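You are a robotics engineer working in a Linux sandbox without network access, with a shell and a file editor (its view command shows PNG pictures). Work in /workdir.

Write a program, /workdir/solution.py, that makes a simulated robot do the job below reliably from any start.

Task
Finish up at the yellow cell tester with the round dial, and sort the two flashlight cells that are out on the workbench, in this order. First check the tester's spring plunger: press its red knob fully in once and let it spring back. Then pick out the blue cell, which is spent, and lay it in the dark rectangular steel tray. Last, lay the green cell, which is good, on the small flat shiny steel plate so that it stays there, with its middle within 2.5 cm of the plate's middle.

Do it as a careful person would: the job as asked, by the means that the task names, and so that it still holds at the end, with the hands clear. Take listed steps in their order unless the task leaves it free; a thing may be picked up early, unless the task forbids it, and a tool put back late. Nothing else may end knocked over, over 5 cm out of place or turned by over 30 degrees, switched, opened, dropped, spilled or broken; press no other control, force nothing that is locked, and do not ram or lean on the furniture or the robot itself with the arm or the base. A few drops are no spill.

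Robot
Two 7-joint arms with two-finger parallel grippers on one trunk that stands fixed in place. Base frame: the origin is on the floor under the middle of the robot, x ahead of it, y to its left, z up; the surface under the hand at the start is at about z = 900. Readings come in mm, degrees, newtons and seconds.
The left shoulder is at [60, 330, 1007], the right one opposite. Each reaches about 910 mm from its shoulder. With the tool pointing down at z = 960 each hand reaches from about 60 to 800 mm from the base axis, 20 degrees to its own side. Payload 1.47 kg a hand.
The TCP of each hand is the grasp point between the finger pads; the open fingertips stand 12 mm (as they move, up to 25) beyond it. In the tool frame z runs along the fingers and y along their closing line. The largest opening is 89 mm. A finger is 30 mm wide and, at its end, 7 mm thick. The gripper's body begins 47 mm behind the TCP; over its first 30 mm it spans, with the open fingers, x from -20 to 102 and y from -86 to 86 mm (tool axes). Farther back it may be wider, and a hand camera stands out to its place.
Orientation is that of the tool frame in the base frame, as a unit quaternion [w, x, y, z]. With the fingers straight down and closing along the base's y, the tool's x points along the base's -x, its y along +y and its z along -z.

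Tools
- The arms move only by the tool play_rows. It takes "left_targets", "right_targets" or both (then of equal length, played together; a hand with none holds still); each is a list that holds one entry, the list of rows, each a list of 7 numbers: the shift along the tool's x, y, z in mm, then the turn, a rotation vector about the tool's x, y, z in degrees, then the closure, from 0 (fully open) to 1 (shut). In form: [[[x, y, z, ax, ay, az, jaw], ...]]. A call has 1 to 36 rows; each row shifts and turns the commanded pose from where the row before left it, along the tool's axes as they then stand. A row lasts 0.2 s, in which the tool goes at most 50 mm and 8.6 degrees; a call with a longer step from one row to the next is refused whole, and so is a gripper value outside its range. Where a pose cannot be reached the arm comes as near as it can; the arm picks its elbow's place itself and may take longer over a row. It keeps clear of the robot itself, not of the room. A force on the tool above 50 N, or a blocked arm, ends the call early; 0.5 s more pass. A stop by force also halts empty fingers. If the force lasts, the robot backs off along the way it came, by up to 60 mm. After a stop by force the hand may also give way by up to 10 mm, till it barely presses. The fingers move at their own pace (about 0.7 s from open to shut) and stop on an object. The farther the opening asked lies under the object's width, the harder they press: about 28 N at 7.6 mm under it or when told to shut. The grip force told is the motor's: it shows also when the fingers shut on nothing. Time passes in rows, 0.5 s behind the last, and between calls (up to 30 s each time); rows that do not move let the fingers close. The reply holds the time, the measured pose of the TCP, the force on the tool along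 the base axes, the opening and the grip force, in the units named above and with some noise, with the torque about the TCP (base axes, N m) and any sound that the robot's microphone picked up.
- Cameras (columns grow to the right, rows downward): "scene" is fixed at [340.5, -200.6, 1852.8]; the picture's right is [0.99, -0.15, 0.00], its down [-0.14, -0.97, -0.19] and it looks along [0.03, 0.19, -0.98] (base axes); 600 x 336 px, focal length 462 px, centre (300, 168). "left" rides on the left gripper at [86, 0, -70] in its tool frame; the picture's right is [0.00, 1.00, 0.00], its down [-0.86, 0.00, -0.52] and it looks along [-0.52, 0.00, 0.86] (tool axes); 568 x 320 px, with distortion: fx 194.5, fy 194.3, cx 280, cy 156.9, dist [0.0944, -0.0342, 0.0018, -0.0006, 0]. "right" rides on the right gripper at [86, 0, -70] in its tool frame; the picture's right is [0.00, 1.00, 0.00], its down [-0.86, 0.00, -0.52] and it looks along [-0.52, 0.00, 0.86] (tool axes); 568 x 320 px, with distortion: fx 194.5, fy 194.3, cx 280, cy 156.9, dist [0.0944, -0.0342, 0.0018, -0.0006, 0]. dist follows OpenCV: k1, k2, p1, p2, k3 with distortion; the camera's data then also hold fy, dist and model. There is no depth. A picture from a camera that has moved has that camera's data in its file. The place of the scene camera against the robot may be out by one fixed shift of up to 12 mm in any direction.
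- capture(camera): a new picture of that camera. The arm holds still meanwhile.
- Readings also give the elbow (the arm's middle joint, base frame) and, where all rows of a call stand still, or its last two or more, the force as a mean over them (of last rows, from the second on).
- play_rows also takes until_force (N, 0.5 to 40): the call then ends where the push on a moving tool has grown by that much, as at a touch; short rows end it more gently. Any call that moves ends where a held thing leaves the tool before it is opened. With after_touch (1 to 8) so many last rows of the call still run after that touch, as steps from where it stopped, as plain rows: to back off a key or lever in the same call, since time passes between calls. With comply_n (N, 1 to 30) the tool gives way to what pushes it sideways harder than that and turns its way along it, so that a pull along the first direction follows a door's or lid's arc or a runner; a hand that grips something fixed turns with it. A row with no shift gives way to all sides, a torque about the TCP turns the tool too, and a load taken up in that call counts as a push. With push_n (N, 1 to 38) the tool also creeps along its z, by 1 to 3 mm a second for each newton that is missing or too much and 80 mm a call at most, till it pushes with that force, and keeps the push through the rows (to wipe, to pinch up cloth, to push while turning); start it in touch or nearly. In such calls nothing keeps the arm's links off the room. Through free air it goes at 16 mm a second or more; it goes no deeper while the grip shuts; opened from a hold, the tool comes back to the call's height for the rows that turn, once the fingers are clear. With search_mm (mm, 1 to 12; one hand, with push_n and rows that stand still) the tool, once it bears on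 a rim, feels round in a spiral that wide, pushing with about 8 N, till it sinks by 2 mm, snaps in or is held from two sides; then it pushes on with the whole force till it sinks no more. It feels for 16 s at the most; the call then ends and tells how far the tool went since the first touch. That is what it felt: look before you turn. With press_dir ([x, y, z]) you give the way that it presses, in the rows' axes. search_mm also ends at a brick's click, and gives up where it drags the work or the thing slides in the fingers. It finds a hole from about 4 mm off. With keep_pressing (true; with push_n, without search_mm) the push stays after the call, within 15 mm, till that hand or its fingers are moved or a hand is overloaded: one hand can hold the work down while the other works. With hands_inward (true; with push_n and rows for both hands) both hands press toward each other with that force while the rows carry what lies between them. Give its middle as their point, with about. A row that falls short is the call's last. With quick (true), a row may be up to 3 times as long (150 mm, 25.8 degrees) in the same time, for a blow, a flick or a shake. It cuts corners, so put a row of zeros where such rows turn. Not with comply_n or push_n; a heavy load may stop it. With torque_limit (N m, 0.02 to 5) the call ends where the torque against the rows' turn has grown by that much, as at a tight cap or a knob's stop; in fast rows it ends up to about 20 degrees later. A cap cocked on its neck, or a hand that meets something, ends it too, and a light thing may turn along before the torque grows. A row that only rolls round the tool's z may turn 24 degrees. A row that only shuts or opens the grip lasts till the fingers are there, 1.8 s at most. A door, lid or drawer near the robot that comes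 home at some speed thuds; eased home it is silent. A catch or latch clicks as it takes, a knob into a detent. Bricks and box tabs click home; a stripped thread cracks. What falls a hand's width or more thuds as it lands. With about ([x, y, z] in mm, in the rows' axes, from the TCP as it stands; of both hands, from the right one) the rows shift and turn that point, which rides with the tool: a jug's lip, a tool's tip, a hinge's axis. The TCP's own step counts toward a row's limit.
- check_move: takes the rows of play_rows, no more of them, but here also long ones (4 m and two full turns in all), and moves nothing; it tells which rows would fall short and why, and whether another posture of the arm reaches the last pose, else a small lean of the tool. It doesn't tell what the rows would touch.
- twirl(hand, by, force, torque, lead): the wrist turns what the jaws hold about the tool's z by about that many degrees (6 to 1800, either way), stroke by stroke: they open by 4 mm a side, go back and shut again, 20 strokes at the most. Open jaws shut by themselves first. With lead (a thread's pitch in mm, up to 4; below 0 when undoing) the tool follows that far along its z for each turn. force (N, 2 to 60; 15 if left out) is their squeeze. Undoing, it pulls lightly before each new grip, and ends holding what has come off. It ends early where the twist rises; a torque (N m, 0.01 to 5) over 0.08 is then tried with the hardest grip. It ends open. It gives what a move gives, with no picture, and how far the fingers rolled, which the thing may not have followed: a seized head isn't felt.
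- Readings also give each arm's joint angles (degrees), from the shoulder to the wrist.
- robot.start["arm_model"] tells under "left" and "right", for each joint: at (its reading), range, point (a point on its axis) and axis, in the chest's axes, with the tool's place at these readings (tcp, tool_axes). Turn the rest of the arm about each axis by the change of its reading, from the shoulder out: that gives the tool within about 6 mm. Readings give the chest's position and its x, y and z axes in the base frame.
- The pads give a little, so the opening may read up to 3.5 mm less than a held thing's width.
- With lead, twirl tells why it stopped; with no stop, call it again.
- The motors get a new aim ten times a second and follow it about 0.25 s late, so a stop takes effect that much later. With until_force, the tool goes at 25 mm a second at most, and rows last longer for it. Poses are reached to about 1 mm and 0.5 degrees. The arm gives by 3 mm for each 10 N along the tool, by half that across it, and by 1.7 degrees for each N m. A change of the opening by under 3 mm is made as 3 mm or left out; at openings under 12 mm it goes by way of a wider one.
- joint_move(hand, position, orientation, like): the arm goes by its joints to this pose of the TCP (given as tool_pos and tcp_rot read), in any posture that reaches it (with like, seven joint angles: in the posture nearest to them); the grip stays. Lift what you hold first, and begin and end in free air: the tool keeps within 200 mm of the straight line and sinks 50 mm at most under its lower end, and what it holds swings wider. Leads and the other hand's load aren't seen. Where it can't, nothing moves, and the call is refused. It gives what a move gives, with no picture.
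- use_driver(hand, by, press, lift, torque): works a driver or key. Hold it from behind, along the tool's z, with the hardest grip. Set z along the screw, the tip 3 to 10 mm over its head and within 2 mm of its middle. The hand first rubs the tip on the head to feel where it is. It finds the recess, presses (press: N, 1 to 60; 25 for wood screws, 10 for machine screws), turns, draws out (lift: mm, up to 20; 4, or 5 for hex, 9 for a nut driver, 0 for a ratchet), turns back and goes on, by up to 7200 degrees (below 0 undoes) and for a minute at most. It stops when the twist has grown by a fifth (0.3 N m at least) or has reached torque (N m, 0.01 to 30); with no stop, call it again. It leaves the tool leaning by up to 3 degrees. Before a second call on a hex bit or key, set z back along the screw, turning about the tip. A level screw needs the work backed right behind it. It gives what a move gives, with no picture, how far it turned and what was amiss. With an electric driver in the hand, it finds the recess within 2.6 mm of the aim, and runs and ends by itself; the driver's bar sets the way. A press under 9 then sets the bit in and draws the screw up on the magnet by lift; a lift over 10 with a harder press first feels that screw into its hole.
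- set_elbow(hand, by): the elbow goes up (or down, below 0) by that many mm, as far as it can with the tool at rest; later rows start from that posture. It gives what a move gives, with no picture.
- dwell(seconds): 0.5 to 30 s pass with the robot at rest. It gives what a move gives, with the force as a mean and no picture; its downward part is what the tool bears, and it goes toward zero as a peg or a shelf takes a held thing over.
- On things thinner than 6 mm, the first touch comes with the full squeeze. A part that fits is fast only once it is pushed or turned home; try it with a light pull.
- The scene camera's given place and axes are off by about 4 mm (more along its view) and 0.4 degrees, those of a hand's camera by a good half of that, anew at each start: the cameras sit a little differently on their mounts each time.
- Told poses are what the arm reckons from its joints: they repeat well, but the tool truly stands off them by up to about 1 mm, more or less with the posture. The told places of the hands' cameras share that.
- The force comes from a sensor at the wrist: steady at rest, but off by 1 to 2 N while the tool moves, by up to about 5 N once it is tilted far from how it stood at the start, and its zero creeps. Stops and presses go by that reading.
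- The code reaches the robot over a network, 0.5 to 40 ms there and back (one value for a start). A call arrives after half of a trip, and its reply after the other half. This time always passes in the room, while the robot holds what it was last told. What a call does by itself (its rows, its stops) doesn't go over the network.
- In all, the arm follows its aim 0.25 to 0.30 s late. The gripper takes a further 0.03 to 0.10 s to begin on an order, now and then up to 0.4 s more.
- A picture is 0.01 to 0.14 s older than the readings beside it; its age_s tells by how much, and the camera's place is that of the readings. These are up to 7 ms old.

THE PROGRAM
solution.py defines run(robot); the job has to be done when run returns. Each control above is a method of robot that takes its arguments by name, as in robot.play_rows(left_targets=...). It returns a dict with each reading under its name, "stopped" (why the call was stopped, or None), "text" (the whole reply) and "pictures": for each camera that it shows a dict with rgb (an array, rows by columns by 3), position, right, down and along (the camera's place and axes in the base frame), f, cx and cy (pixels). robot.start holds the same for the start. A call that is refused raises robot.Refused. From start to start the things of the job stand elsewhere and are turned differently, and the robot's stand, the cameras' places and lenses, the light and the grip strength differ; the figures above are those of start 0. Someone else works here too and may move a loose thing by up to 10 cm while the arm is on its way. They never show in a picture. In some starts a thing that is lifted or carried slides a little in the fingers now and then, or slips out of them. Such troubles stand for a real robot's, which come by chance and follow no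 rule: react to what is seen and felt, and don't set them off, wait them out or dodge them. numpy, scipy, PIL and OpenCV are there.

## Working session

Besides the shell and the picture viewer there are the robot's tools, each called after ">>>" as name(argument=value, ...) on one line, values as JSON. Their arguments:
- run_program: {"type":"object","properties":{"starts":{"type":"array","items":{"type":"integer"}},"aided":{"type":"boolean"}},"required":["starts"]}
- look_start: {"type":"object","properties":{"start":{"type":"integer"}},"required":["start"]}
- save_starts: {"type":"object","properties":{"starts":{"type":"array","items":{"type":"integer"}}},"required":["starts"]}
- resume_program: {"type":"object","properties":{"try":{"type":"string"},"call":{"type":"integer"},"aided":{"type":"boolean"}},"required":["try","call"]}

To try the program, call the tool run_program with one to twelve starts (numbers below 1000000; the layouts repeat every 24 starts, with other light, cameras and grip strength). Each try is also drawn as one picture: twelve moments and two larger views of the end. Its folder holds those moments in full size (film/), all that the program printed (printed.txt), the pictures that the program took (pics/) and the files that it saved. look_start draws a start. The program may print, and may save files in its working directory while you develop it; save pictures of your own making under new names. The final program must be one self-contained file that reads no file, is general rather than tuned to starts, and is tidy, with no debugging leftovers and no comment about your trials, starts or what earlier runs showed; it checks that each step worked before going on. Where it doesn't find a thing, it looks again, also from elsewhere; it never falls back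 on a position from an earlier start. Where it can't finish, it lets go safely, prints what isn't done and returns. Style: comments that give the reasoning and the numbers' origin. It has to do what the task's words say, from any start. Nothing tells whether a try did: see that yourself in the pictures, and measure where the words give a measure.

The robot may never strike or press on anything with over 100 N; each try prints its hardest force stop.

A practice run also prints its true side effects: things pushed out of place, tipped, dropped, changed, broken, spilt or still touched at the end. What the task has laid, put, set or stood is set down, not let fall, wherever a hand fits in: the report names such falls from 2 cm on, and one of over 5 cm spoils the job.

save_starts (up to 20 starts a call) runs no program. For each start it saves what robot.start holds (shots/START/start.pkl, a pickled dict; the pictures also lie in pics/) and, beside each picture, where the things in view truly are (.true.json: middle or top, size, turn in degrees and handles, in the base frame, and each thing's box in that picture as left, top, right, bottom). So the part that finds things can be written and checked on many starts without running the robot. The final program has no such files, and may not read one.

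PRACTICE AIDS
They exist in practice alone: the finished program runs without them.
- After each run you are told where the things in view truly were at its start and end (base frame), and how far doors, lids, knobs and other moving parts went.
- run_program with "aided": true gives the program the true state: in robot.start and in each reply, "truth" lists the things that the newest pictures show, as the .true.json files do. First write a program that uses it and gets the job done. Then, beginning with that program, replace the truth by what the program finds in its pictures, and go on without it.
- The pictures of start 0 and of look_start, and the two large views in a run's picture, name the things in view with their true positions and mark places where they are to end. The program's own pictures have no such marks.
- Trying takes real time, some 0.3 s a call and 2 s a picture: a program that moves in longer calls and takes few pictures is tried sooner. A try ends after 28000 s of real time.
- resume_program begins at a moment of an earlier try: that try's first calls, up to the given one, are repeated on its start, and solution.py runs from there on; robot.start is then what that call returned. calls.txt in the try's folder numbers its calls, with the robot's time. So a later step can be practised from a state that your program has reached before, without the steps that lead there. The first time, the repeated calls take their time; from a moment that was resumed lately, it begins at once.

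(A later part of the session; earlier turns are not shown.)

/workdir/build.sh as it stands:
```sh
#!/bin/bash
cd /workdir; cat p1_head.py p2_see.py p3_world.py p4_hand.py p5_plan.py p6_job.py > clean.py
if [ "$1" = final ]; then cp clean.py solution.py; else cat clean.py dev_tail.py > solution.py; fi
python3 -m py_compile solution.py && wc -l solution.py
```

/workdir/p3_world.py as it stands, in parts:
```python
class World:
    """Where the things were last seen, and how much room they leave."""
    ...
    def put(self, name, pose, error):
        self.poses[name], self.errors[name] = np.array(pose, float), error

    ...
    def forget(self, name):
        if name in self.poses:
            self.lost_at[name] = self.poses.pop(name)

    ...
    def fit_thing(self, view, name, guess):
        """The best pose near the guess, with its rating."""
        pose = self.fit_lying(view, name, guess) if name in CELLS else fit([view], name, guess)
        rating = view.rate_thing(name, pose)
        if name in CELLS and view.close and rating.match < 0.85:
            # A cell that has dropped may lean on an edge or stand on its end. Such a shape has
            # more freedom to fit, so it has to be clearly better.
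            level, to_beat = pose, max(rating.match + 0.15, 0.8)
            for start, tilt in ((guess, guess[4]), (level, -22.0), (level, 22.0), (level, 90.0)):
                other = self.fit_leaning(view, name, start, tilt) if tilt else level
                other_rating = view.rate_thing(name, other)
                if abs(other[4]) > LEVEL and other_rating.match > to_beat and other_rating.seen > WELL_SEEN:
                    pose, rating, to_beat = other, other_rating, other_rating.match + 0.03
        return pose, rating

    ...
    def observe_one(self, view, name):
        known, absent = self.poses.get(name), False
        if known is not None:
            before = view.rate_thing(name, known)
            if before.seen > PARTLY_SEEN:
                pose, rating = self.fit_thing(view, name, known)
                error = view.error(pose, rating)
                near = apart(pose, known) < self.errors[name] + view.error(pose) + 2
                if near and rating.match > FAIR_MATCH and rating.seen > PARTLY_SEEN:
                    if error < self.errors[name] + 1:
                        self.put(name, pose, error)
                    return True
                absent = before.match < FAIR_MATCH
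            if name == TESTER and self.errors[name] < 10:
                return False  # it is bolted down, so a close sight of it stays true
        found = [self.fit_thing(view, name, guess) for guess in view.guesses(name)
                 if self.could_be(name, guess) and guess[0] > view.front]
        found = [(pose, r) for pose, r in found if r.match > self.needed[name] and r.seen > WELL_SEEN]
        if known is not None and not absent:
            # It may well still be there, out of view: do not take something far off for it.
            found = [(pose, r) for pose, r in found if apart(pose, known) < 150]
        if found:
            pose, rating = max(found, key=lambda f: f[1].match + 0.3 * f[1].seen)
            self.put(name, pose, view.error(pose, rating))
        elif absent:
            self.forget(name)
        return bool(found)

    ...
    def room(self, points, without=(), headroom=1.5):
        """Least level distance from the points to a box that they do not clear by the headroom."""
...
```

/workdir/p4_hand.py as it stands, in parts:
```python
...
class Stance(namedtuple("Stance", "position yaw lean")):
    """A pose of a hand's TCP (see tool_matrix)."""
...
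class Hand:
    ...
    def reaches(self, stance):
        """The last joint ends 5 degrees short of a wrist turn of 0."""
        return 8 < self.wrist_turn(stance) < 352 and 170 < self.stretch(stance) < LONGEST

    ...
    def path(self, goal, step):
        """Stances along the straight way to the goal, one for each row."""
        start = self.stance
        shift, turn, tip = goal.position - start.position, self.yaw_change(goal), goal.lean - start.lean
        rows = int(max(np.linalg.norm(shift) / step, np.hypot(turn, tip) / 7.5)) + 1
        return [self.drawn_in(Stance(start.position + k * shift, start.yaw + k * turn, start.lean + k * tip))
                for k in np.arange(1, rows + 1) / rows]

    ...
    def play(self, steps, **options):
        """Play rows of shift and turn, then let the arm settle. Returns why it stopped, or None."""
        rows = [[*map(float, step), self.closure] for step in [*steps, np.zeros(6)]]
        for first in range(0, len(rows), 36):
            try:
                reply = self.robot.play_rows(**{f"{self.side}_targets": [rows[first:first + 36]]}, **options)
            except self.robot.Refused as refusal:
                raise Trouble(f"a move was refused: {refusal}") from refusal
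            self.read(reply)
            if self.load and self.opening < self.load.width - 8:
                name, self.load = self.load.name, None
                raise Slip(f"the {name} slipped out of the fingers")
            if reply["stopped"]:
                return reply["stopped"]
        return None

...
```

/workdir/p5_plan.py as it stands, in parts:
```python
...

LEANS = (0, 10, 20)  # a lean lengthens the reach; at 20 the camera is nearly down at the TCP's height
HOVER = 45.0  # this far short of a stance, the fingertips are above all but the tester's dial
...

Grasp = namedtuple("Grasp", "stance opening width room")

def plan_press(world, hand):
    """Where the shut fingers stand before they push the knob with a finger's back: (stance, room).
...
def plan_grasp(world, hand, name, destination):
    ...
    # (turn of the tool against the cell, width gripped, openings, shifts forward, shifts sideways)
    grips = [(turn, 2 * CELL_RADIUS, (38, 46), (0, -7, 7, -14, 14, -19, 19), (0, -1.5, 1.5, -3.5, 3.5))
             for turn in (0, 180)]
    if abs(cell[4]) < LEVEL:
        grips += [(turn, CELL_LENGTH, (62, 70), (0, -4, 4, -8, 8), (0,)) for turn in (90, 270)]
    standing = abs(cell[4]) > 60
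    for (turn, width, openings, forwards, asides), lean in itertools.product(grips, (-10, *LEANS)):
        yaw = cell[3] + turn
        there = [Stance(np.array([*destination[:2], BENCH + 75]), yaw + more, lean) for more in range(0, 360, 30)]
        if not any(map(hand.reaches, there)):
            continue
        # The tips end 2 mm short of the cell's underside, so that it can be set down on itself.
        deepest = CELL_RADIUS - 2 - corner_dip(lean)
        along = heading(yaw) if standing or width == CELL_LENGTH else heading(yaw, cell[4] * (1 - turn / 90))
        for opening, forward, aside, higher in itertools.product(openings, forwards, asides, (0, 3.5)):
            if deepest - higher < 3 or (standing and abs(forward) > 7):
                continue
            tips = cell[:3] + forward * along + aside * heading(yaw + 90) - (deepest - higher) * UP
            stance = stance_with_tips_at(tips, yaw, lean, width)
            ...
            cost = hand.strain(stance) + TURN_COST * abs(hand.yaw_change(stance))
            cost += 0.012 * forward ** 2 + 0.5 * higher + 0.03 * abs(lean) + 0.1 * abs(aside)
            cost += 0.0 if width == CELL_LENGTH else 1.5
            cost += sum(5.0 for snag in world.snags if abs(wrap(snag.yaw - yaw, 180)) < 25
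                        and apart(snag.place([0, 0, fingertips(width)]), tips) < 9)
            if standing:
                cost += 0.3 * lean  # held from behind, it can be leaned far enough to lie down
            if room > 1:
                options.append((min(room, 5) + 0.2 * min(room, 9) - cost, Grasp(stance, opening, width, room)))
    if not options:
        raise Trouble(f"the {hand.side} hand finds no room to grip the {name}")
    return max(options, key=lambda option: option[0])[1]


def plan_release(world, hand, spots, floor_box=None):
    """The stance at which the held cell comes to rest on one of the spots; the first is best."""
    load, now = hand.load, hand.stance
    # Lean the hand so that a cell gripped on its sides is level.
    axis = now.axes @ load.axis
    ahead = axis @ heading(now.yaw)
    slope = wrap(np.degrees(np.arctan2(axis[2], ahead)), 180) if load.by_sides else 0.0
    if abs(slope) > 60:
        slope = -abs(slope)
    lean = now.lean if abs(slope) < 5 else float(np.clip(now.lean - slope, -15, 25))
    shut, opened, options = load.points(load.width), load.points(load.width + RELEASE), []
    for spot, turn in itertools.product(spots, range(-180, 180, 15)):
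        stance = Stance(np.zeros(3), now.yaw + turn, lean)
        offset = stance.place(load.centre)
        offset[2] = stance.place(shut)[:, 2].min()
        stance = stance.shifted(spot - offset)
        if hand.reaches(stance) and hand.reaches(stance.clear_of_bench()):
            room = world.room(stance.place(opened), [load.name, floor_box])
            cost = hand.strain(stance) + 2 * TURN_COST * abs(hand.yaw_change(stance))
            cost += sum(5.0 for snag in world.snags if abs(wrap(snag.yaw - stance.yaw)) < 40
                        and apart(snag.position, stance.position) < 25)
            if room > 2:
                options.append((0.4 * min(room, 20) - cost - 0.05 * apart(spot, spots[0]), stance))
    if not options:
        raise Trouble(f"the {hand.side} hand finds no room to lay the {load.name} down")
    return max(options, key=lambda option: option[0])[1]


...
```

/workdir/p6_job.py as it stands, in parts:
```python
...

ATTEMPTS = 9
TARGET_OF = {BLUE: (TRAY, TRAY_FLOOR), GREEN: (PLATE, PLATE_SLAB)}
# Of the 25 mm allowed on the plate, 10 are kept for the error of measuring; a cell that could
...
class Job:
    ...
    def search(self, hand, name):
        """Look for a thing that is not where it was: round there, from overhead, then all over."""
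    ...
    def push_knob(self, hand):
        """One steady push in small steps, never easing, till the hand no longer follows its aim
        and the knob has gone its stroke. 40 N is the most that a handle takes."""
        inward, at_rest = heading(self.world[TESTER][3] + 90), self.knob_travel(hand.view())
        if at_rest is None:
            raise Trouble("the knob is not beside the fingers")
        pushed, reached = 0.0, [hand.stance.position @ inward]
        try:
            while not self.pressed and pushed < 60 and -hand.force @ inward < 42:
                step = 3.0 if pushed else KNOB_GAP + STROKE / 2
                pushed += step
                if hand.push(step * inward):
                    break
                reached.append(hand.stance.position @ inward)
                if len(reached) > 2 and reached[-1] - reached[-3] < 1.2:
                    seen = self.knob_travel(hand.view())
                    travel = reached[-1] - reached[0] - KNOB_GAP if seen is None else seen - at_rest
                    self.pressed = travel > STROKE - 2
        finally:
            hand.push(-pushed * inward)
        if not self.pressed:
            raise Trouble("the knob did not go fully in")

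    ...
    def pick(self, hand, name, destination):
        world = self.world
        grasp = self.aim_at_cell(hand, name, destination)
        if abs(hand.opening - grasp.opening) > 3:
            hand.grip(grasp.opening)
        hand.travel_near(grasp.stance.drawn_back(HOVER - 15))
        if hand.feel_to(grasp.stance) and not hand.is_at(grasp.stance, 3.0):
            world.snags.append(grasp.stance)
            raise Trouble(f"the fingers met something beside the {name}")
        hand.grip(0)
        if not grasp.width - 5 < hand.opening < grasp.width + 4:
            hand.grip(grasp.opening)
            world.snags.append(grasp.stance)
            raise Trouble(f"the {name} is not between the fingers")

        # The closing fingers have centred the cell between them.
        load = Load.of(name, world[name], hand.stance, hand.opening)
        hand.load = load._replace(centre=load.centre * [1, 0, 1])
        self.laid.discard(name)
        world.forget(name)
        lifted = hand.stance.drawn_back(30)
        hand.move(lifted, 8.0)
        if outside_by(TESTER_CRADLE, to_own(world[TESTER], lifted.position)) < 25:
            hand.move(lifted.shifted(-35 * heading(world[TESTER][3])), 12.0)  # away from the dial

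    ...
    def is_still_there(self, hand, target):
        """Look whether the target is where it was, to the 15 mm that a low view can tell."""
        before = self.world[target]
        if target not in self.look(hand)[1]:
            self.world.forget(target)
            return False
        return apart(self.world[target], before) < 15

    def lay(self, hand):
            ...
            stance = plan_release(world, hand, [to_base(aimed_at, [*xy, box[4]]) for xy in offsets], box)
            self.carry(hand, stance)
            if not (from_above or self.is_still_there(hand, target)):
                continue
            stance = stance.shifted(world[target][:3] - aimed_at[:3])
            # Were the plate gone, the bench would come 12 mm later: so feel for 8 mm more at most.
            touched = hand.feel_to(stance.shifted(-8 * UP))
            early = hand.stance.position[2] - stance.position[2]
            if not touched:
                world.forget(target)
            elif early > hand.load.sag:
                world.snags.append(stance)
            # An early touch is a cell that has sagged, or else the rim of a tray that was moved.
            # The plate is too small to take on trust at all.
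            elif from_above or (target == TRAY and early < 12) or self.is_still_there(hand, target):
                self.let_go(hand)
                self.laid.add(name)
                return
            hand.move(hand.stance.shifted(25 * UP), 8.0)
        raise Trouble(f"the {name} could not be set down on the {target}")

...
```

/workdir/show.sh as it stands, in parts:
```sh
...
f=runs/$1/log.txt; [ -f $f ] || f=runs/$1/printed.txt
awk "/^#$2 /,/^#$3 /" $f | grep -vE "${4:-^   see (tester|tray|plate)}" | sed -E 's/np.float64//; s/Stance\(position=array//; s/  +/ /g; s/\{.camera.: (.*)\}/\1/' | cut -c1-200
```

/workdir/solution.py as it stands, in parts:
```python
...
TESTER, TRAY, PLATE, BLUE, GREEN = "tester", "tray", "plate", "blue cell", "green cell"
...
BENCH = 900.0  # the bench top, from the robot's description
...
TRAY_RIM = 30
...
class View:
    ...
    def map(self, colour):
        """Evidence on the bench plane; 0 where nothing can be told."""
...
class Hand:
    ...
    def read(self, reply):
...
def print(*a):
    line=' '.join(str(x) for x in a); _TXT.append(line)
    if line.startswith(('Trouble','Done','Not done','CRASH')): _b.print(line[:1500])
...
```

>>> run_program(starts=[7], aided=true)

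```text
start 7: the program ran to its end; ended at 196 s after 106 calls; force stops 0; side effects: none; picture: runs/023_start7/film.png
truly, at the start (base frame, mm): cell tester plunger middle [580.0, -127.0, 920.0], slid to -0.0 (shut 0.0, open 12.0); loose blue cell middle [572.0, -60.0, 928.0], turned -180.0 degrees; steel parts dish middle [325.0, -213.0, 915.0], turned 81.0 degrees; loose green cell middle [438.0, -17.0, 912.0], turned 90.0 degrees; steel plate middle [348.0, 130.0, 906.0], turned 71.0 degrees; dry wheel bearing middle [400.0, -400.0, 909.0], turned 90.0 degrees; thirteen millimetre wrench middle [280.0, -400.0, 902.0], turned 90.0 degrees; hub lug nut middle [635.0, 80.0, 917.0], turned 90.0 degrees; work light switch middle [421.0, 429.0, 933.0], turned to -24.0 degrees (shut -24.0, open 24.0); bench cabinet right first drawer middle [393.0, -240.0, 743.0], slid to 0.0 (shut 0.0, open 294.0); idler arm bushing middle [640.0, -400.0, 928.0], slid to 0.0 (shut 0.0, open 12.0)
truly, at the end (base frame, mm): cell tester plunger middle [580.0, -127.0, 920.0], slid to -0.0 (shut 0.0, open 12.0); loose blue cell middle [325.0, -212.0, 915.0], turned -179.0 degrees; steel parts dish middle [325.0, -213.0, 915.0], turned 81.0 degrees; loose green cell middle [346.0, 133.0, 924.0], turned 29.0 degrees; steel plate middle [348.0, 130.0, 906.0], turned 71.0 degrees; work light switch middle [421.0, 429.0, 933.0], turned to -24.0 degrees (shut -24.0, open 24.0); dry wheel bearing middle [400.0, -400.0, 909.0], turned 90.0 degrees; thirteen millimetre wrench middle [280.0, -400.0, 902.0], turned 90.0 degrees; work light middle [380.0, 500.0, 933.0], turned -180.0 degrees; door remote door button middle [309.0, -593.0, 926.0], slid to -0.0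 (shut 0.0, open 5.0); door remote middle [320.0, -590.0, 910.0], turned 105.0 degrees; flat light pack middle [380.0, 626.0, 933.0], turned -180.0 degrees; idler arm bushing middle [640.0, -400.0, 928.0], slid to 0.0 (shut 0.0, open 12.0); idler arm middle [655.0, -439.0, 915.0], turned -70.0 degrees; bench cabinet middle first drawer middle [392.0, 391.0, 743.0], slid to 0.0 (shut 0.0, open 294.0); blue shop rag middle [615.0, -568.0, 912.0], its own corners [[668.0, -631.0, 903.0], [673.0, -621.0, 909.0], [689.0, -611.0, 910.0], [668.0, -630.0, 919.0]], 29% lying open
truly, parts that move: cell tester plunger slides from 0 (shut) to 12 (open) mm: -0 at the start, -0 to 12 on the way, -0 at the end; work light switch turns from -24 (shut) to 24 (open) degrees: -24 at the start, -24 to -24 on the way, -24 at the end; bench cabinet right first drawer slides from 0 (shut) to 294 (open) mm: 0 at the start, 0 to 0 on the way, 0 at the end; idler arm bushing slides from 0 (shut) to 12 (open) mm: 0 at the start, 0 to 0 on the way, 0 at the end; bench cabinet middle first drawer slides from 0 (shut) to 294 (open) mm: 0 at the start, 0 to 0 on the way, 0 at the end; bench cabinet right second drawer slides from 0 (shut) to 294 (open) mm: 0 at the start, 0 to 0 on the way, 0 at the end; door remote door button slides from 0 (shut) to 5 (open) mm: -0 at the start, -0 to -0 on the way, -0 at the end; bearing packer ram slides from 0 (shut) to 42 (open) mm: -0 at the start, -0 to -0 on the way, -0 at the end
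Trouble: staged [ 574. -171.  912.   14.    0.]
Done.
```

```bash
cd /workdir && awk '/staged/,0' runs/023_start7/log.txt | grep -vE "^   see " | sed -E 's/np.float64//g; s/Stance\(position=array//; s/  +/ /g' | cut -c1-210 | head -44
```

```text
Trouble: staged [ 574. -171. 912. 14. 0.]
#18 t=33.6 r 5r [575.3, -172.7, 1034.8] F[0.0, 0.0, -0.1] w64.0 J[59, 17, -50, 90, 13, 78, -97] 
#19 t=36.5 r 11r [330.0, -359.0, 1180.1] F[0.2, -0.1, -0.2] w64.0 J[62, -49, -31, 110, -25, 112, -125] 
#20 joint_move {'hand': 'right', 'position': [330.0, -360.0, 1180.0], 'orientation': [1.4210686645525833e-17, 0.21643961393810288, 0.9762960071199334, -6.626552010449664e-18], 'like': [69.4, -33.8, -26.6, 107.7
left_tool_pos: [329.5, 359.9, 1179.6]
left_tcp_rot: [-0.001, -0.216, 0.976, -0.002]
left_force: [0.2, 0.2, 0.0]
left_moment: [-0.03, 0.03, -0.01]
left_gripper_width: 88.8
left_gripper_force: 0.0
left_joint angles: [21.5, -36.8, -15.7, 112.0, -9.3, 103.5, -148.4]
left_elbow: [-59.9, 393.0, 1272.0]
right_tool_pos: [330.0, -359.5, 1180.1]
right_tcp_rot: [0.002, 0.215, 0.977, 0.0]
right_force: [0.3, 0.3, 0.3]
right_moment: [-0.01, 0.06, 0.01]
right_gripper_width: 64.0
right_gripper_force: 0.0
right_joint angles: [56.3, -46.6, -30.3, 110.6, -23.1, 110.1, -129.2]
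right_elbow: [-19.1, -495.9, 1241.1]
chest position: [-0.1, 0.2, 1007.0]
chest axes: [[1.0, 0.0, 0.0], [0.0, 1.0, -0.0001], [0.0, 0.0001, 1.0]]
#21 t=40.4 r 12r [547.7, -60.6, 1085.2] F[0.2, -0.1, 0.3] w88.8 J[70, 11, -44, 89, 4, 73, -156] 
#22 capture {'camera': 'right'} 
#23 t=43.9 r 12r [329.5, -360.6, 1179.9] F[0.0, 0.0, -0.1] w88.8 J[57, -47, -30, 110, -23, 110, -128] 
#24 capture {'camera': 'scene'} 
#25 t=45.8 r 6r [293.3, -217.0, 1129.9] F[0.0, -0.1, 0.1] w88.8 J[67, -45, -23, 123, -16, 100, -130] 
#26 capture {'camera': 'right'} 
 plan_press -> (([ 582.7, -163.2, 935.3]), yaw=(-0.06493857112379259), lean=0), -11.626971174378134) (0.0s)
 plan_press -> (([ 582.7, -163.2, 935.3]), yaw=(-0.06493857112379259), lean=0), -11.626971174378134) (0.0s)
#27 t=48.9 r 10r [573.9, -172.1, 1070.6] F[-0.1, -0.1, 0.2] w88.8 J[63, 19, -57, 84, 16, 85, -165] 
#28 capture {'camera': 'right'} 
 plan_grasp -> Grasp(stance=([ 575.1, -170.6, 924.7]), yaw=(283.3399635370524), lean=0), opening=70, width=50.0, room=10.0) (0.6s)
#29 t=52.8 r 11r [575.5, -171.1, 1034.3] F[0.0, 0.1, 0.0] w70.0 J[71, 25, -68, 90, 23, 81, -102] 
#30 t=54.2 r 4r [574.4, -170.1, 990.0] F[0.1, -0.1, 0.2] w70.0 J[73, 26, -68, 96, 25, 74, -103] 
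#31 capture {'camera': 'right'} 
 plan_grasp -> Grasp(stance=([ 575.1, -173.3, 924.7]), yaw=(284.16796941800175), lean=0), opening=70, width=50.0, room=10.0) (0.6s)
#32 t=57.9 r 5r [576.1, -173.0, 954.6] F[-0.1, 0.0, 0.2] w70.0 J[72, 27, -66, 100, 27, 69, -105] 
#33 t=60.6 r 11r feel [574.8, -173.9, 925.0] F[0.0, -0.1, 0.1] w70.0 J[71, 29, -65, 103, 29, 66, -107] 
#34 t=62.4 r 4r [574.9, -173.8, 925.2] F[-0.2, -0.2, 0.1] w50.0 J[71, 29, -65, 103, 29, 65, -107] 
#35 t=63.9 r 5r [574.8, -173.4, 954.9] F[0.0, 0.0, -0.6] w50.0 J[72, 27, -66, 100, 27, 69, -105] 
 plan_release -> ([ 493.6, -178.3, 925.1]), yaw=(-60.70978793532049), lean=(-0.0)) (0.9s)
 carrying_height -> 974.1003285474036 (0.0s)
#36 t=65.9 r 3r [574.4, -173.5, 974.1] F[0.0, 0.1, -0.5] w50.0 J[73, 27, -68, 98, 26, 72, -105] 
```

```bash
cd /workdir && python3 - <<'E'
def sub(f,a,b):
    s=open(f).read(); assert s.count(a)==1,(f,a,s.count(a)); open(f,'w').write(s.replace(a,b))
sub('p6_job.py','''            if not touched:
                world.forget(target)
            elif early > hand.load.sag:
                world.snags.append(stance)
            # An early touch is a cell that has sagged, or else the rim of a tray that was moved.
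            # The plate is too small to take on trust at all.
            elif from_above or (target == TRAY and early < 12) or self.is_still_there(hand, target):
''','''            # An early touch is a cell that has sagged, or the rim of a tray that was moved: a look
            # tells which. The plate is so small that it gets this look in any case.
            sure = from_above or (target == TRAY and early < TRAY_RIM / 2)
            if not touched:
                world.forget(target)
            elif early > hand.load.sag:
                world.snags.append(stance)
            elif sure or self.is_still_there(hand, target):
''')
sub('p3_world.py','''                    if error < self.errors[name] + 1:
                        self.put(name, pose, error)
''','''                    if error < self.errors[name] + 1:  # of two like views, the newer is better
                        self.put(name, pose, min(error, self.errors[name]))
''')
E
./build.sh final; python3 -m pyflakes solution.py 2>&1 | head; python3 - <<'E'
import ast,re,collections
s=open('/workdir/solution.py').read()
names=collections.Counter(re.findall(r'[A-Za-z_][A-Za-z_0-9]*',s))
t=ast.parse(s)
defs=[n.name for n in ast.walk(t) if isinstance(n,(ast.FunctionDef,ast.ClassDef))]+[n.id for n in ast.walk(t) if isinstance(n,ast.Name) and isinstance(n.ctx,ast.Store)]+[n.attr for n in ast.walk(t) if isinstance(n,ast.Attribute) and isinstance(n.ctx,ast.Store)]
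print('used once:',sorted({d for d in defs if names[d]==1}))
print('long:',[(i+1,len(l)) for i,l in enumerate(s.split('\n')) if len(l)>110])
print('blank runs:',len(re.findall(r'\n{4,}',s)))
for i,l in enumerate(s.split('\n')):
    if re.search(r'trial|\bstarts?\b|\brun\b|truth|debug|open\(|print',l): print(i+1,l.strip()[:130])
E
```

```text
1385 solution.py
python3.13: No module named pyflakes
used once: ['__contains__', '__getitem__', 'run']
long: [(926, 114), (952, 111)]
blank runs: 0
123 """Level distance of points (in the box's frame) from its footprint; negative inside."""
318 for start, step in zip(hull, np.roll(hull, -1, 0) - hull):
320 np.minimum(depth, step[0] * (y - start[1]) - step[1] * (x - start[0]), out=depth)
497 for start, tilt in ((guess, guess[4]), (level, -22.0), (level, 22.0), (level, 90.0)):
498 other = self.fit_leaning(view, name, start, tilt) if tilt else level
631 self.read(robot.start)
680 start = self.stance
681 shift, turn, tip = goal.position - start.position, self.yaw_change(goal), goal.lean - start.lean
683 return [self.drawn_in(Stance(start.position + k * shift, start.yaw + k * turn, start.lean + k * tip))
882 trial = World()
883 trial.poses = dict(world.poses)
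886 trial.poses[TRAY] = tray + [*shift, 0, 0]
887 if world.room(outline + shift, [TRAY]) > leeway and plan_press(trial, hand)[1] > 5:
1032 pictures = self.robot.start["pictures"]
1357 print(f"Trouble: {trouble}.")
1383 def run(robot):
1385 print(f"Not done: {'; '.join(undone)}." if undone else "Done.")
```

```bash
cd /workdir && python3 - <<'E'
def sub(f,a,b,n=1):
    s=open(f).read(); assert s.count(a)==n,(f,a,s.count(a)); open(f,'w').write(s.replace(a,b))
f='p5_plan.py'
sub(f,'''    trial = World()
    trial.poses = dict(world.poses)
''','''    after = World()
    after.poses = dict(world.poses)
''')
sub(f,'trial.poses[TRAY]','after.poses[TRAY]'); sub(f,'plan_press(trial,','plan_press(after,')
sub(f,'''LEANS = (0, 10, 20)''','''# Each plan goes through a grid of stances and scores them in mm of room. Room counts up to about
# three times the camera's error; the small weights then prefer a short turn, a grip near the
# middle and an arm far from its limits.
LEANS = (0, 10, 20)''')
sub(f,'''        there = [Stance(np.array([*destination[:2], BENCH + 75]), yaw + more, lean) for more in range(0, 360, 30)]
        if not any(map(hand.reaches, there)):
''','''        there = np.array([*destination[:2], BENCH + 75])
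        if not any(hand.reaches(Stance(there, yaw + more, lean)) for more in range(0, 360, 30)):
''')
sub(f,'''                options.append((min(room, 5) + 0.2 * min(room, 9) - cost, Grasp(stance, opening, width, room)))
''','''                options.append((min(room, 5) + 0.2 * min(room, 9) - cost, Grasp(stance, opening, width)))
''')
sub(f,'"stance opening width room"','"stance opening width"')
sub(f,'''    # Lean the hand so that a cell gripped on its sides is level.
''','''    # Lean the hand so that a cell gripped on its sides is level. One that stands cannot be made
    # level, but past 26 degrees from upright (24 mm wide by 50 high) it lies down by itself.
''')
f='p3_world.py'
sub(f,'''            # A cell that has dropped may lean on an edge or stand on its end. Such a shape has
            # more freedom to fit, so it has to be clearly better.
''','''            # A cell that has dropped may lean on an edge (at about 22 degrees on one of 11 or 12 mm,
            # such as a rail or the plate) or stand on its end. Such a shape has more freedom to
            # fit, so it has to be clearly better.
''')
f='p4_hand.py'
sub(f,'''            if self.load and self.opening < self.load.width - 8:
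''','''            if self.load and self.opening < self.load.width - 8:  # twice what the pads can give
''')
sub(f,'''        """Stances along the straight way to the goal, one for each row."""''','''        """Stances along the straight way to the goal, one for each row. A row takes 0.2 s, so a step
        of 20 mm is 0.1 m/s; it may turn by 8.6 degrees at most."""''')
f='p6_job.py'
sub(f,'ATTEMPTS = 9\n','ATTEMPTS = 9  # for each step: six for the nearer hand and three for the other\n')
sub(f,'''        if not grasp.width - 5 < hand.opening < grasp.width + 4:
''','''        if not grasp.width - 5 < hand.opening < grasp.width + 4:  # the pads give by up to 3.5 mm
''')
sub(f,'''                if len(reached) > 2 and reached[-1] - reached[-3] < 1.2:
''','''                if len(reached) > 2 and reached[-1] - reached[-3] < 1.2:  # of 6 mm: it is at a stop
''')
E
grep -n "grasp.room\|\.room\b" p6_job.py | head; ./build.sh final; awk 'length>110' solution.py | wc -l; cp solution.py final_v1.py
```

```text
115:            if self.world.room(points, [other for other in THINGS if other != name]) < 3:
125:            if TRAY not in self.world or self.world.room(knob[None], [TESTER, PLATE, *CELLS], 100) < 90:
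1391 solution.py
0
```

>>> run_program(starts=[1008,2017,3021,4030,5052,6006])

```text
start 1008: the program ran to its end; ended at 117 s after 70 calls; force stops 0; side effects: none; picture: runs/024_start1008/film.png
truly, at the start (base frame, mm): cell tester plunger middle [580.0, -127.0, 920.0], slid to -0.0 (shut 0.0, open 12.0); loose blue cell middle [572.0, -60.0, 928.0], turned -180.0 degrees; steel parts dish middle [413.0, -216.0, 915.0], turned 69.0 degrees; loose green cell middle [475.0, 14.0, 912.0], turned 90.0 degrees; steel plate middle [354.0, 155.0, 906.0], turned 21.0 degrees; thirteen millimetre wrench middle [280.0, -400.0, 902.0], turned 90.0 degrees; dry wheel bearing middle [400.0, -400.0, 909.0], turned 90.0 degrees; idler arm bushing middle [640.0, -400.0, 928.0], slid to 0.0 (shut 0.0, open 12.0); hub lug nut middle [700.0, 31.0, 917.0], turned 90.0 degrees
truly, at the end (base frame, mm): cell tester plunger middle [580.0, -127.0, 920.0], slid to -0.0 (shut 0.0, open 12.0); loose blue cell middle [411.0, -218.0, 915.0], turned 180.0 degrees; steel parts dish middle [413.0, -216.0, 915.0], turned 69.0 degrees; loose green cell middle [355.0, 154.0, 924.0], turned 90.0 degrees; steel plate middle [354.0, 155.0, 906.0], turned 21.0 degrees; work light switch middle [421.0, 429.0, 933.0], turned to -24.0 degrees (shut -24.0, open 24.0); dry wheel bearing middle [400.0, -400.0, 909.0], turned 90.0 degrees; thirteen millimetre wrench middle [280.0, -400.0, 902.0], turned 90.0 degrees; work light middle [380.0, 500.0, 933.0], turned -180.0 degrees; door remote door button middle [309.0, -593.0, 926.0], slid to -0.0 (shut 0.0, open 5.0); door remote middle [320.0, -590.0, 910.0], turned 105.0 degrees; idler arm bushing middle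 [640.0, -400.0, 928.0], slid to 0.0 (shut 0.0, open 12.0); idler arm middle [655.0, -439.0, 915.0], turned -70.0 degrees; blue shop rag middle [615.0, -568.0, 912.0], its own corners [[668.0, -631.0, 903.0], [673.0, -621.0, 909.0], [689.0, -611.0, 910.0], [668.0, -630.0, 919.0]], 29% lying open
truly, parts that move: cell tester plunger slides from 0 (shut) to 12 (open) mm: -0 at the start, -0 to 12 on the way, -0 at the end; idler arm bushing slides from 0 (shut) to 12 (open) mm: 0 at the start, 0 to 0 on the way, 0 at the end; work light switch turns from -24 (shut) to 24 (open) degrees: -24 at the start, -24 to -24 on the way, -24 at the end; bearing packer ram slides from 0 (shut) to 42 (open) mm: -0 at the start, -0 to -0 on the way, -0 at the end; door remote door button slides from 0 (shut) to 5 (open) mm: -0 at the start, -0 to -0 on the way, -0 at the end
Done.

start 2017: the program ran to its end; ended at 113 s after 67 calls; force stops 0; side effects: none; picture: runs/024_start2017/film.png
truly, at the start (base frame, mm): cell tester plunger middle [580.0, -177.0, 920.0], slid to -0.0 (shut 0.0, open 12.0); loose blue cell middle [572.0, -110.0, 928.0], turned -180.0 degrees; steel parts dish middle [392.0, -199.0, 915.0], turned 158.0 degrees; loose green cell middle [486.0, 9.0, 912.0], turned 90.0 degrees; steel plate middle [306.0, 73.0, 906.0], turned -165.0 degrees; dry wheel bearing middle [400.0, -450.0, 909.0], turned 90.0 degrees; thirteen millimetre wrench middle [280.0, -450.0, 902.0], turned 90.0 degrees; hub lug nut middle [668.0, 30.0, 917.0], turned 90.0 degrees; idler arm bushing middle [640.0, -450.0, 928.0], slid to 0.0 (shut 0.0, open 12.0); door remote door button middle [309.0, -643.0, 926.0], slid to -0.0 (shut 0.0, open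 5.0); door remote middle [320.0, -640.0, 910.0], turned 105.0 degrees; work light switch middle [421.0, 379.0, 933.0], turned to -24.0 degrees (shut -24.0, open 24.0); idler arm middle [655.0, -489.0, 915.0], turned -70.0 degrees
truly, at the end (base frame, mm): cell tester plunger middle [580.0, -177.0, 920.0], slid to -0.0 (shut 0.0, open 12.0); loose blue cell middle [389.0, -199.0, 915.0], turned -180.0 degrees; steel parts dish middle [392.0, -199.0, 915.0], turned 158.0 degrees; loose green cell middle [306.0, 73.0, 924.0], turned 90.0 degrees; steel plate middle [306.0, 73.0, 906.0], turned -165.0 degrees; work light switch middle [421.0, 379.0, 933.0], turned to -24.0 degrees (shut -24.0, open 24.0); work light middle [380.0, 450.0, 933.0], turned -180.0 degrees; thirteen millimetre wrench middle [280.0, -450.0, 902.0], turned 90.0 degrees; dry wheel bearing middle [400.0, -450.0, 909.0], turned 90.0 degrees; door remote door button middle [309.0, -643.0, 926.0], slid to -0.0 (shut 0.0, open 5.0); door remote middle [320.0, -640.0, 910.0], turned 105.0 degrees; idler arm bushing middle [640.0, -450.0, 928.0], slid to 0.0 (shut 0.0, open 12.0); idler arm middle [655.0, -489.0, 915.0], turned -70.0 degrees
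truly, parts that move: cell tester plunger slides from 0 (shut) to 12 (open) mm: -0 at the start, -0 to 12 on the way, -0 at the end; idler arm bushing slides from 0 (shut) to 12 (open) mm: 0 at the start, 0 to 0 on the way, 0 at the end; door remote door button slides from 0 (shut) to 5 (open) mm: -0 at the start, -0 to -0 on the way, -0 at the end; work light switch turns from -24 (shut) to 24 (open) degrees: -24 at the start, -24 to -24 on the way, -24 at the end; bearing packer ram slides from 0 (shut) to 42 (open) mm: -0 at the start, -0 to -0 on the way, -0 at the end; bench cabinet middle first drawer slides from 0 (shut) to 294 (open) mm: 0 at the start, 0 to 0 on the way, 0 at the end; bench cabinet right first drawer slides from 0 (shut) to 294 (open) mm: 0 at the start, 0 to 0 on the way, 0 at the end
Done.

start 3021: the program ran to its end; ended at 196 s after 107 calls; force stops 0; side effects: none; picture: runs/024_start3021/film.png
truly, at the start (base frame, mm): cell tester plunger middle [580.0, -177.0, 920.0], slid to -0.0 (shut 0.0, open 12.0); loose blue cell middle [572.0, -110.0, 928.0], turned -180.0 degrees; steel parts dish middle [524.0, -271.0, 915.0], turned -91.0 degrees; loose green cell middle [497.0, 26.0, 912.0], turned 90.0 degrees; steel plate middle [384.0, -80.0, 906.0], turned -104.0 degrees; work light switch middle [421.0, 379.0, 933.0], turned to -24.0 degrees (shut -24.0, open 24.0); hub lug nut middle [700.0, -44.0, 917.0], turned 90.0 degrees; thirteen millimetre wrench middle [280.0, -451.0, 902.0], turned 90.0 degrees; dry wheel bearing middle [400.0, -450.0, 909.0], turned 90.0 degrees; work light middle [380.0, 450.0, 933.0], turned -180.0 degrees
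truly, at the end (base frame, mm): cell tester plunger middle [580.0, -177.0, 920.0], slid to -0.0 (shut 0.0, open 12.0); loose blue cell middle [525.0, -304.0, 915.0], turned 165.0 degrees; steel parts dish middle [524.0, -305.0, 915.0], turned -91.0 degrees; loose green cell middle [385.0, -76.0, 924.0], turned 90.0 degrees; steel plate middle [384.0, -80.0, 906.0], turned -104.0 degrees; work light switch middle [421.0, 379.0, 933.0], turned to -24.0 degrees (shut -24.0, open 24.0); work light middle [380.0, 450.0, 933.0], turned -180.0 degrees; dry wheel bearing middle [400.0, -450.0, 909.0], turned 90.0 degrees; thirteen millimetre wrench middle [280.0, -451.0, 902.0], turned 90.0 degrees; flat light pack middle [380.0, 575.0, 933.0], turned -180.0 degrees; door remote door button middle [308.0, -643.0, 926.0], slid to -0.0 (shut 0.0, open 5.0); door remote middle [320.0, -640.0, 910.0], turned 105.0 degrees; idler arm bushing middle [640.0, -450.0, 928.0], slid to 0.0 (shut 0.0, open 12.0); medium cross head screwdriver middle [520.0, 666.0, 913.0], turned 86.0 degrees; idler arm middle [654.0, -489.0, 915.0], turned -70.0 degrees
truly, parts that move: cell tester plunger slides from 0 (shut) to 12 (open) mm: -0 at the start, -0 to 12 on the way, -0 at the end; work light switch turns from -24 (shut) to 24 (open) degrees: -24 at the start, -24 to -24 on the way, -24 at the end; bearing packer ram slides from 0 (shut) to 42 (open) mm: -0 at the start, -0 to -0 on the way, -0 at the end; idler arm bushing slides from 0 (shut) to 12 (open) mm: 0 at the start, 0 to 0 on the way, 0 at the end; line winder crank turns from 0 (shut) to 360 (open) degrees: 0 at the start, 0 to 0 on the way, 0 at the end; door remote door button slides from 0 (shut) to 5 (open) mm: -0 at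 the start, -0 to -0 on the way, -0 at the end
Trouble: the green cell slipped out of the fingers.
Trouble: the green cell slipped out of the fingers.
Done.

start 4030: the program ran to its end; ended at 110 s after 66 calls; force stops 0; side effects: none; picture: runs/024_start4030/film.png
truly, at the start (base frame, mm): cell tester plunger middle [580.0, -177.0, 920.0], slid to -0.0 (shut 0.0, open 12.0); loose blue cell middle [572.0, -110.0, 928.0], turned -180.0 degrees; steel parts dish middle [357.0, -248.0, 915.0], turned -82.0 degrees; loose green cell middle [501.0, 42.0, 912.0], turned 90.0 degrees; steel plate middle [388.0, -100.0, 906.0], turned 171.0 degrees; thirteen millimetre wrench middle [280.0, -451.0, 902.0], turned 90.0 degrees; dry wheel bearing middle [400.0, -450.0, 909.0], turned 90.0 degrees
truly, at the end (base frame, mm): cell tester plunger middle [580.0, -177.0, 920.0], slid to -0.0 (shut 0.0, open 12.0); loose blue cell middle [358.0, -248.0, 915.0], turned 166.0 degrees; steel parts dish middle [357.0, -248.0, 915.0], turned -82.0 degrees; loose green cell middle [391.0, -100.0, 924.0], turned 91.0 degrees; steel plate middle [388.0, -100.0, 906.0], turned 171.0 degrees; work light switch middle [421.0, 379.0, 933.0], turned to -24.0 degrees (shut -24.0, open 24.0); work light middle [380.0, 450.0, 933.0], turned -180.0 degrees; dry wheel bearing middle [400.0, -450.0, 909.0], turned 90.0 degrees; thirteen millimetre wrench middle [280.0, -451.0, 902.0], turned 90.0 degrees; flat light pack middle [380.0, 575.0, 933.0], turned -180.0 degrees; door remote door button middle [308.0, -643.0, 926.0], slid to -0.0 (shut 0.0, open 5.0); door remote middle [320.0, -640.0, 910.0], turned 105.0 degrees; idler arm bushing middle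 [640.0, -450.0, 928.0], slid to 0.0 (shut 0.0, open 12.0); medium cross head screwdriver middle [520.0, 666.0, 913.0], turned 86.0 degrees; idler arm middle [654.0, -489.0, 915.0], turned -70.0 degrees
truly, parts that move: cell tester plunger slides from 0 (shut) to 12 (open) mm: -0 at the start, -0 to 12 on the way, -0 at the end; work light switch turns from -24 (shut) to 24 (open) degrees: -24 at the start, -24 to -24 on the way, -24 at the end; bench cabinet middle first drawer slides from 0 (shut) to 294 (open) mm: 0 at the start, 0 to 0 on the way, 0 at the end; bearing packer ram slides from 0 (shut) to 42 (open) mm: -0 at the start, -0 to -0 on the way, -0 at the end; idler arm bushing slides from 0 (shut) to 12 (open) mm: 0 at the start, 0 to 0 on the way, 0 at the end; door remote door button slides from 0 (shut) to 5 (open) mm: -0 at the start, -0 to -0 on the way, -0 at the end; heat gun trigger slides from 0 (shut) to 9 (open) mm: -0 at the start, -0 to -0 on the way, -0 at the end
Done.

start 5052: the program ran to its end; ended at 108 s after 68 calls; force stops 0; side effects: none; picture: runs/024_start5052/film.png
truly, at the start (base frame, mm): cell tester plunger middle [730.0, -76.0, 920.0], slid to -0.0 (shut 0.0, open 12.0); loose blue cell middle [722.0, -10.0, 928.0], turned -180.0 degrees; steel parts dish middle [537.0, -50.0, 915.0], turned 76.0 degrees; loose green cell middle [680.0, 177.0, 912.0], turned 90.0 degrees; steel plate middle [417.0, 193.0, 906.0], turned 177.0 degrees; thirteen millimetre wrench middle [430.0, -350.0, 902.0], turned 90.0 degrees; dry wheel bearing middle [550.0, -350.0, 909.0], turned 90.0 degrees; work light switch middle [571.0, 479.0, 933.0], turned to -24.0 degrees (shut -24.0, open 24.0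)
truly, at the end (base frame, mm): cell tester plunger middle [730.0, -76.0, 920.0], slid to -0.0 (shut 0.0, open 12.0); loose blue cell middle [535.0, -49.0, 915.0], turned -179.0 degrees; steel parts dish middle [537.0, -50.0, 915.0], turned 76.0 degrees; loose green cell middle [417.0, 190.0, 924.0], turned 90.0 degrees; steel plate middle [417.0, 193.0, 906.0], turned 177.0 degrees; thirteen millimetre wrench middle [430.0, -350.0, 902.0], turned 90.0 degrees; door remote door button middle [459.0, -543.0, 926.0], slid to -0.0 (shut 0.0, open 5.0); dry wheel bearing middle [550.0, -350.0, 909.0], turned 90.0 degrees; door remote middle [470.0, -540.0, 910.0], turned 105.0 degrees; work light switch middle [571.0, 479.0, 933.0], turned to -24.0 degrees (shut -24.0, open 24.0); work light middle [530.0, 550.0, 933.0], turned -180.0 degrees; flat light pack middle [530.0, 676.0, 933.0], turned -180.0 degrees
truly, parts that move: cell tester plunger slides from 0 (shut) to 12 (open) mm: -0 at the start, -0 to 12 on the way, -0 at the end; work light switch turns from -24 (shut) to 24 (open) degrees: -24 at the start, -24 to -24 on the way, -24 at the end; idler arm bushing slides from 0 (shut) to 12 (open) mm: 0 at the start, 0 to 0 on the way, 0 at the end; bench cabinet right first drawer slides from 0 (shut) to 294 (open) mm: 0 at the start, 0 to 0 on the way, 0 at the end; bearing packer ram slides from 0 (shut) to 42 (open) mm: -0 at the start, -0 to -0 on the way, -0 at the end; bench cabinet right second drawer slides from 0 (shut) to 294 (open) mm: 0 at the start, 0 to 0 on the way, 0 at the end; door remote door button slides from 0 (shut) to 5 (open) mm: -0 at the start, -0 to -0 on the way, -0 at the end; bench cabinet middle first drawer slides from 0 (shut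) to 294 (open) mm: 0 at the start, 0 to 0 on the way, 0 at the end
Done.

start 6006: the program ran to its end; ended at 113 s after 68 calls; force stops 0; side effects: none; picture: runs/024_start6006/film.png
truly, at the start (base frame, mm): cell tester plunger middle [680.0, -26.0, 920.0], slid to -0.0 (shut 0.0, open 12.0); loose blue cell middle [672.0, 40.0, 928.0], turned -180.0 degrees; steel parts dish middle [417.0, -79.0, 915.0], turned -59.0 degrees; loose green cell middle [525.0, 216.0, 912.0], turned 90.0 degrees; steel plate middle [418.0, 213.0, 906.0], turned 101.0 degrees; thirteen millimetre wrench middle [380.0, -300.0, 902.0], turned 90.0 degrees; dry wheel bearing middle [500.0, -300.0, 909.0], turned 90.0 degrees; door remote door button middle [409.0, -493.0, 926.0], slid to -0.0 (shut 0.0, open 5.0); door remote middle [420.0, -490.0, 910.0], turned 105.0 degrees; bench cabinet right first drawer middle [493.0, -140.0, 743.0], slid to 0.0 (shut 0.0, open 294.0); work light switch middle [521.0, 529.0, 933.0], turned to -24.0 degrees (shut -24.0, open 24.0)
truly, at the end (base frame, mm): cell tester plunger middle [680.0, -26.0, 920.0], slid to -0.0 (shut 0.0, open 12.0); loose blue cell middle [414.0, -80.0, 915.0], turned -179.0 degrees; steel parts dish middle [417.0, -79.0, 915.0], turned -59.0 degrees; loose green cell middle [416.0, 214.0, 924.0], turned 90.0 degrees; steel plate middle [418.0, 213.0, 906.0], turned 101.0 degrees; thirteen millimetre wrench middle [380.0, -300.0, 902.0], turned 90.0 degrees; door remote door button middle [409.0, -493.0, 926.0], slid to -0.0 (shut 0.0, open 5.0); door remote middle [420.0, -490.0, 910.0], turned 105.0 degrees; dry wheel bearing middle [500.0, -300.0, 909.0], turned 90.0 degrees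; work light switch middle [521.0, 529.0, 933.0], turned to -24.0 degrees (shut -24.0, open 24.0); work light middle [480.0, 600.0, 933.0], turned -180.0 degrees
truly, parts that move: cell tester plunger slides from 0 (shut) to 12 (open) mm: -0 at the start, -0 to 12 on the way, -0 at the end; door remote door button slides from 0 (shut) to 5 (open) mm: -0 at the start, -0 to -0 on the way, -0 at the end; bench cabinet right first drawer slides from 0 (shut) to 294 (open) mm: 0 at the start, 0 to 0 on the way, 0 at the end; work light switch turns from -24 (shut) to 24 (open) degrees: -24 at the start, -24 to -24 on the way, -24 at the end; idler arm bushing slides from 0 (shut) to 12 (open) mm: 0 at the start, 0 to 0 on the way, 0 at the end; bearing packer ram slides from 0 (shut) to 42 (open) mm: -0 at the start, -0 to -0 on the way, -0 at the end; bench cabinet right second drawer slides from 0 (shut) to 294 (open) mm: 0 at the start, 0 to 0 on the way, 0 at the end; bench cabinet middle first drawer slides from 0 (shut) to 294 (open) mm: 0 at the start, 0 to 0 on the way, 0 at the end
Done.
```

```bash
cd /workdir && wc -l solution.py && cmp solution.py final_v1.py && echo same && tail -30 solution.py
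```

```text
1391 solution.py
same
            except Trouble as trouble:
                print(f"Trouble: {trouble}.")
        return False

    def finish(self, attempt):
        """With the hands clear, see from overhead that the work still holds, and mend it if not."""
        view = self.overhead_view()
        for name in [name for name in CELLS if name in self.laid]:
            if not self.shows_in_place(view, name, JUST_CENTRED):
                self.sort_cell(name, attempt)
        for hand in self.hands:
            hand.retire()

    def work(self):
        """Do the steps in their order; returns those that are not done."""
        self.first_look()
        steps = [("press the plunger and let it spring back", self.press_plunger),
                 ("lay the blue cell in the tray", partial(self.sort_cell, BLUE)),
                 ("lay the green cell on the plate", partial(self.sort_cell, GREEN)),
                 ("see with the hands clear that both cells stay in place", self.finish)]
        for index, (_, step) in enumerate(steps):
            if not self.persist(step):
                self.persist(lambda attempt: [hand.retire() for hand in self.hands])
                return [text for text, _ in steps[index:]]
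        return []


def run(robot):
    undone = Job(robot).work()
    print(f"Not done: {'; '.join(undone)}." if undone else "Done.")
```

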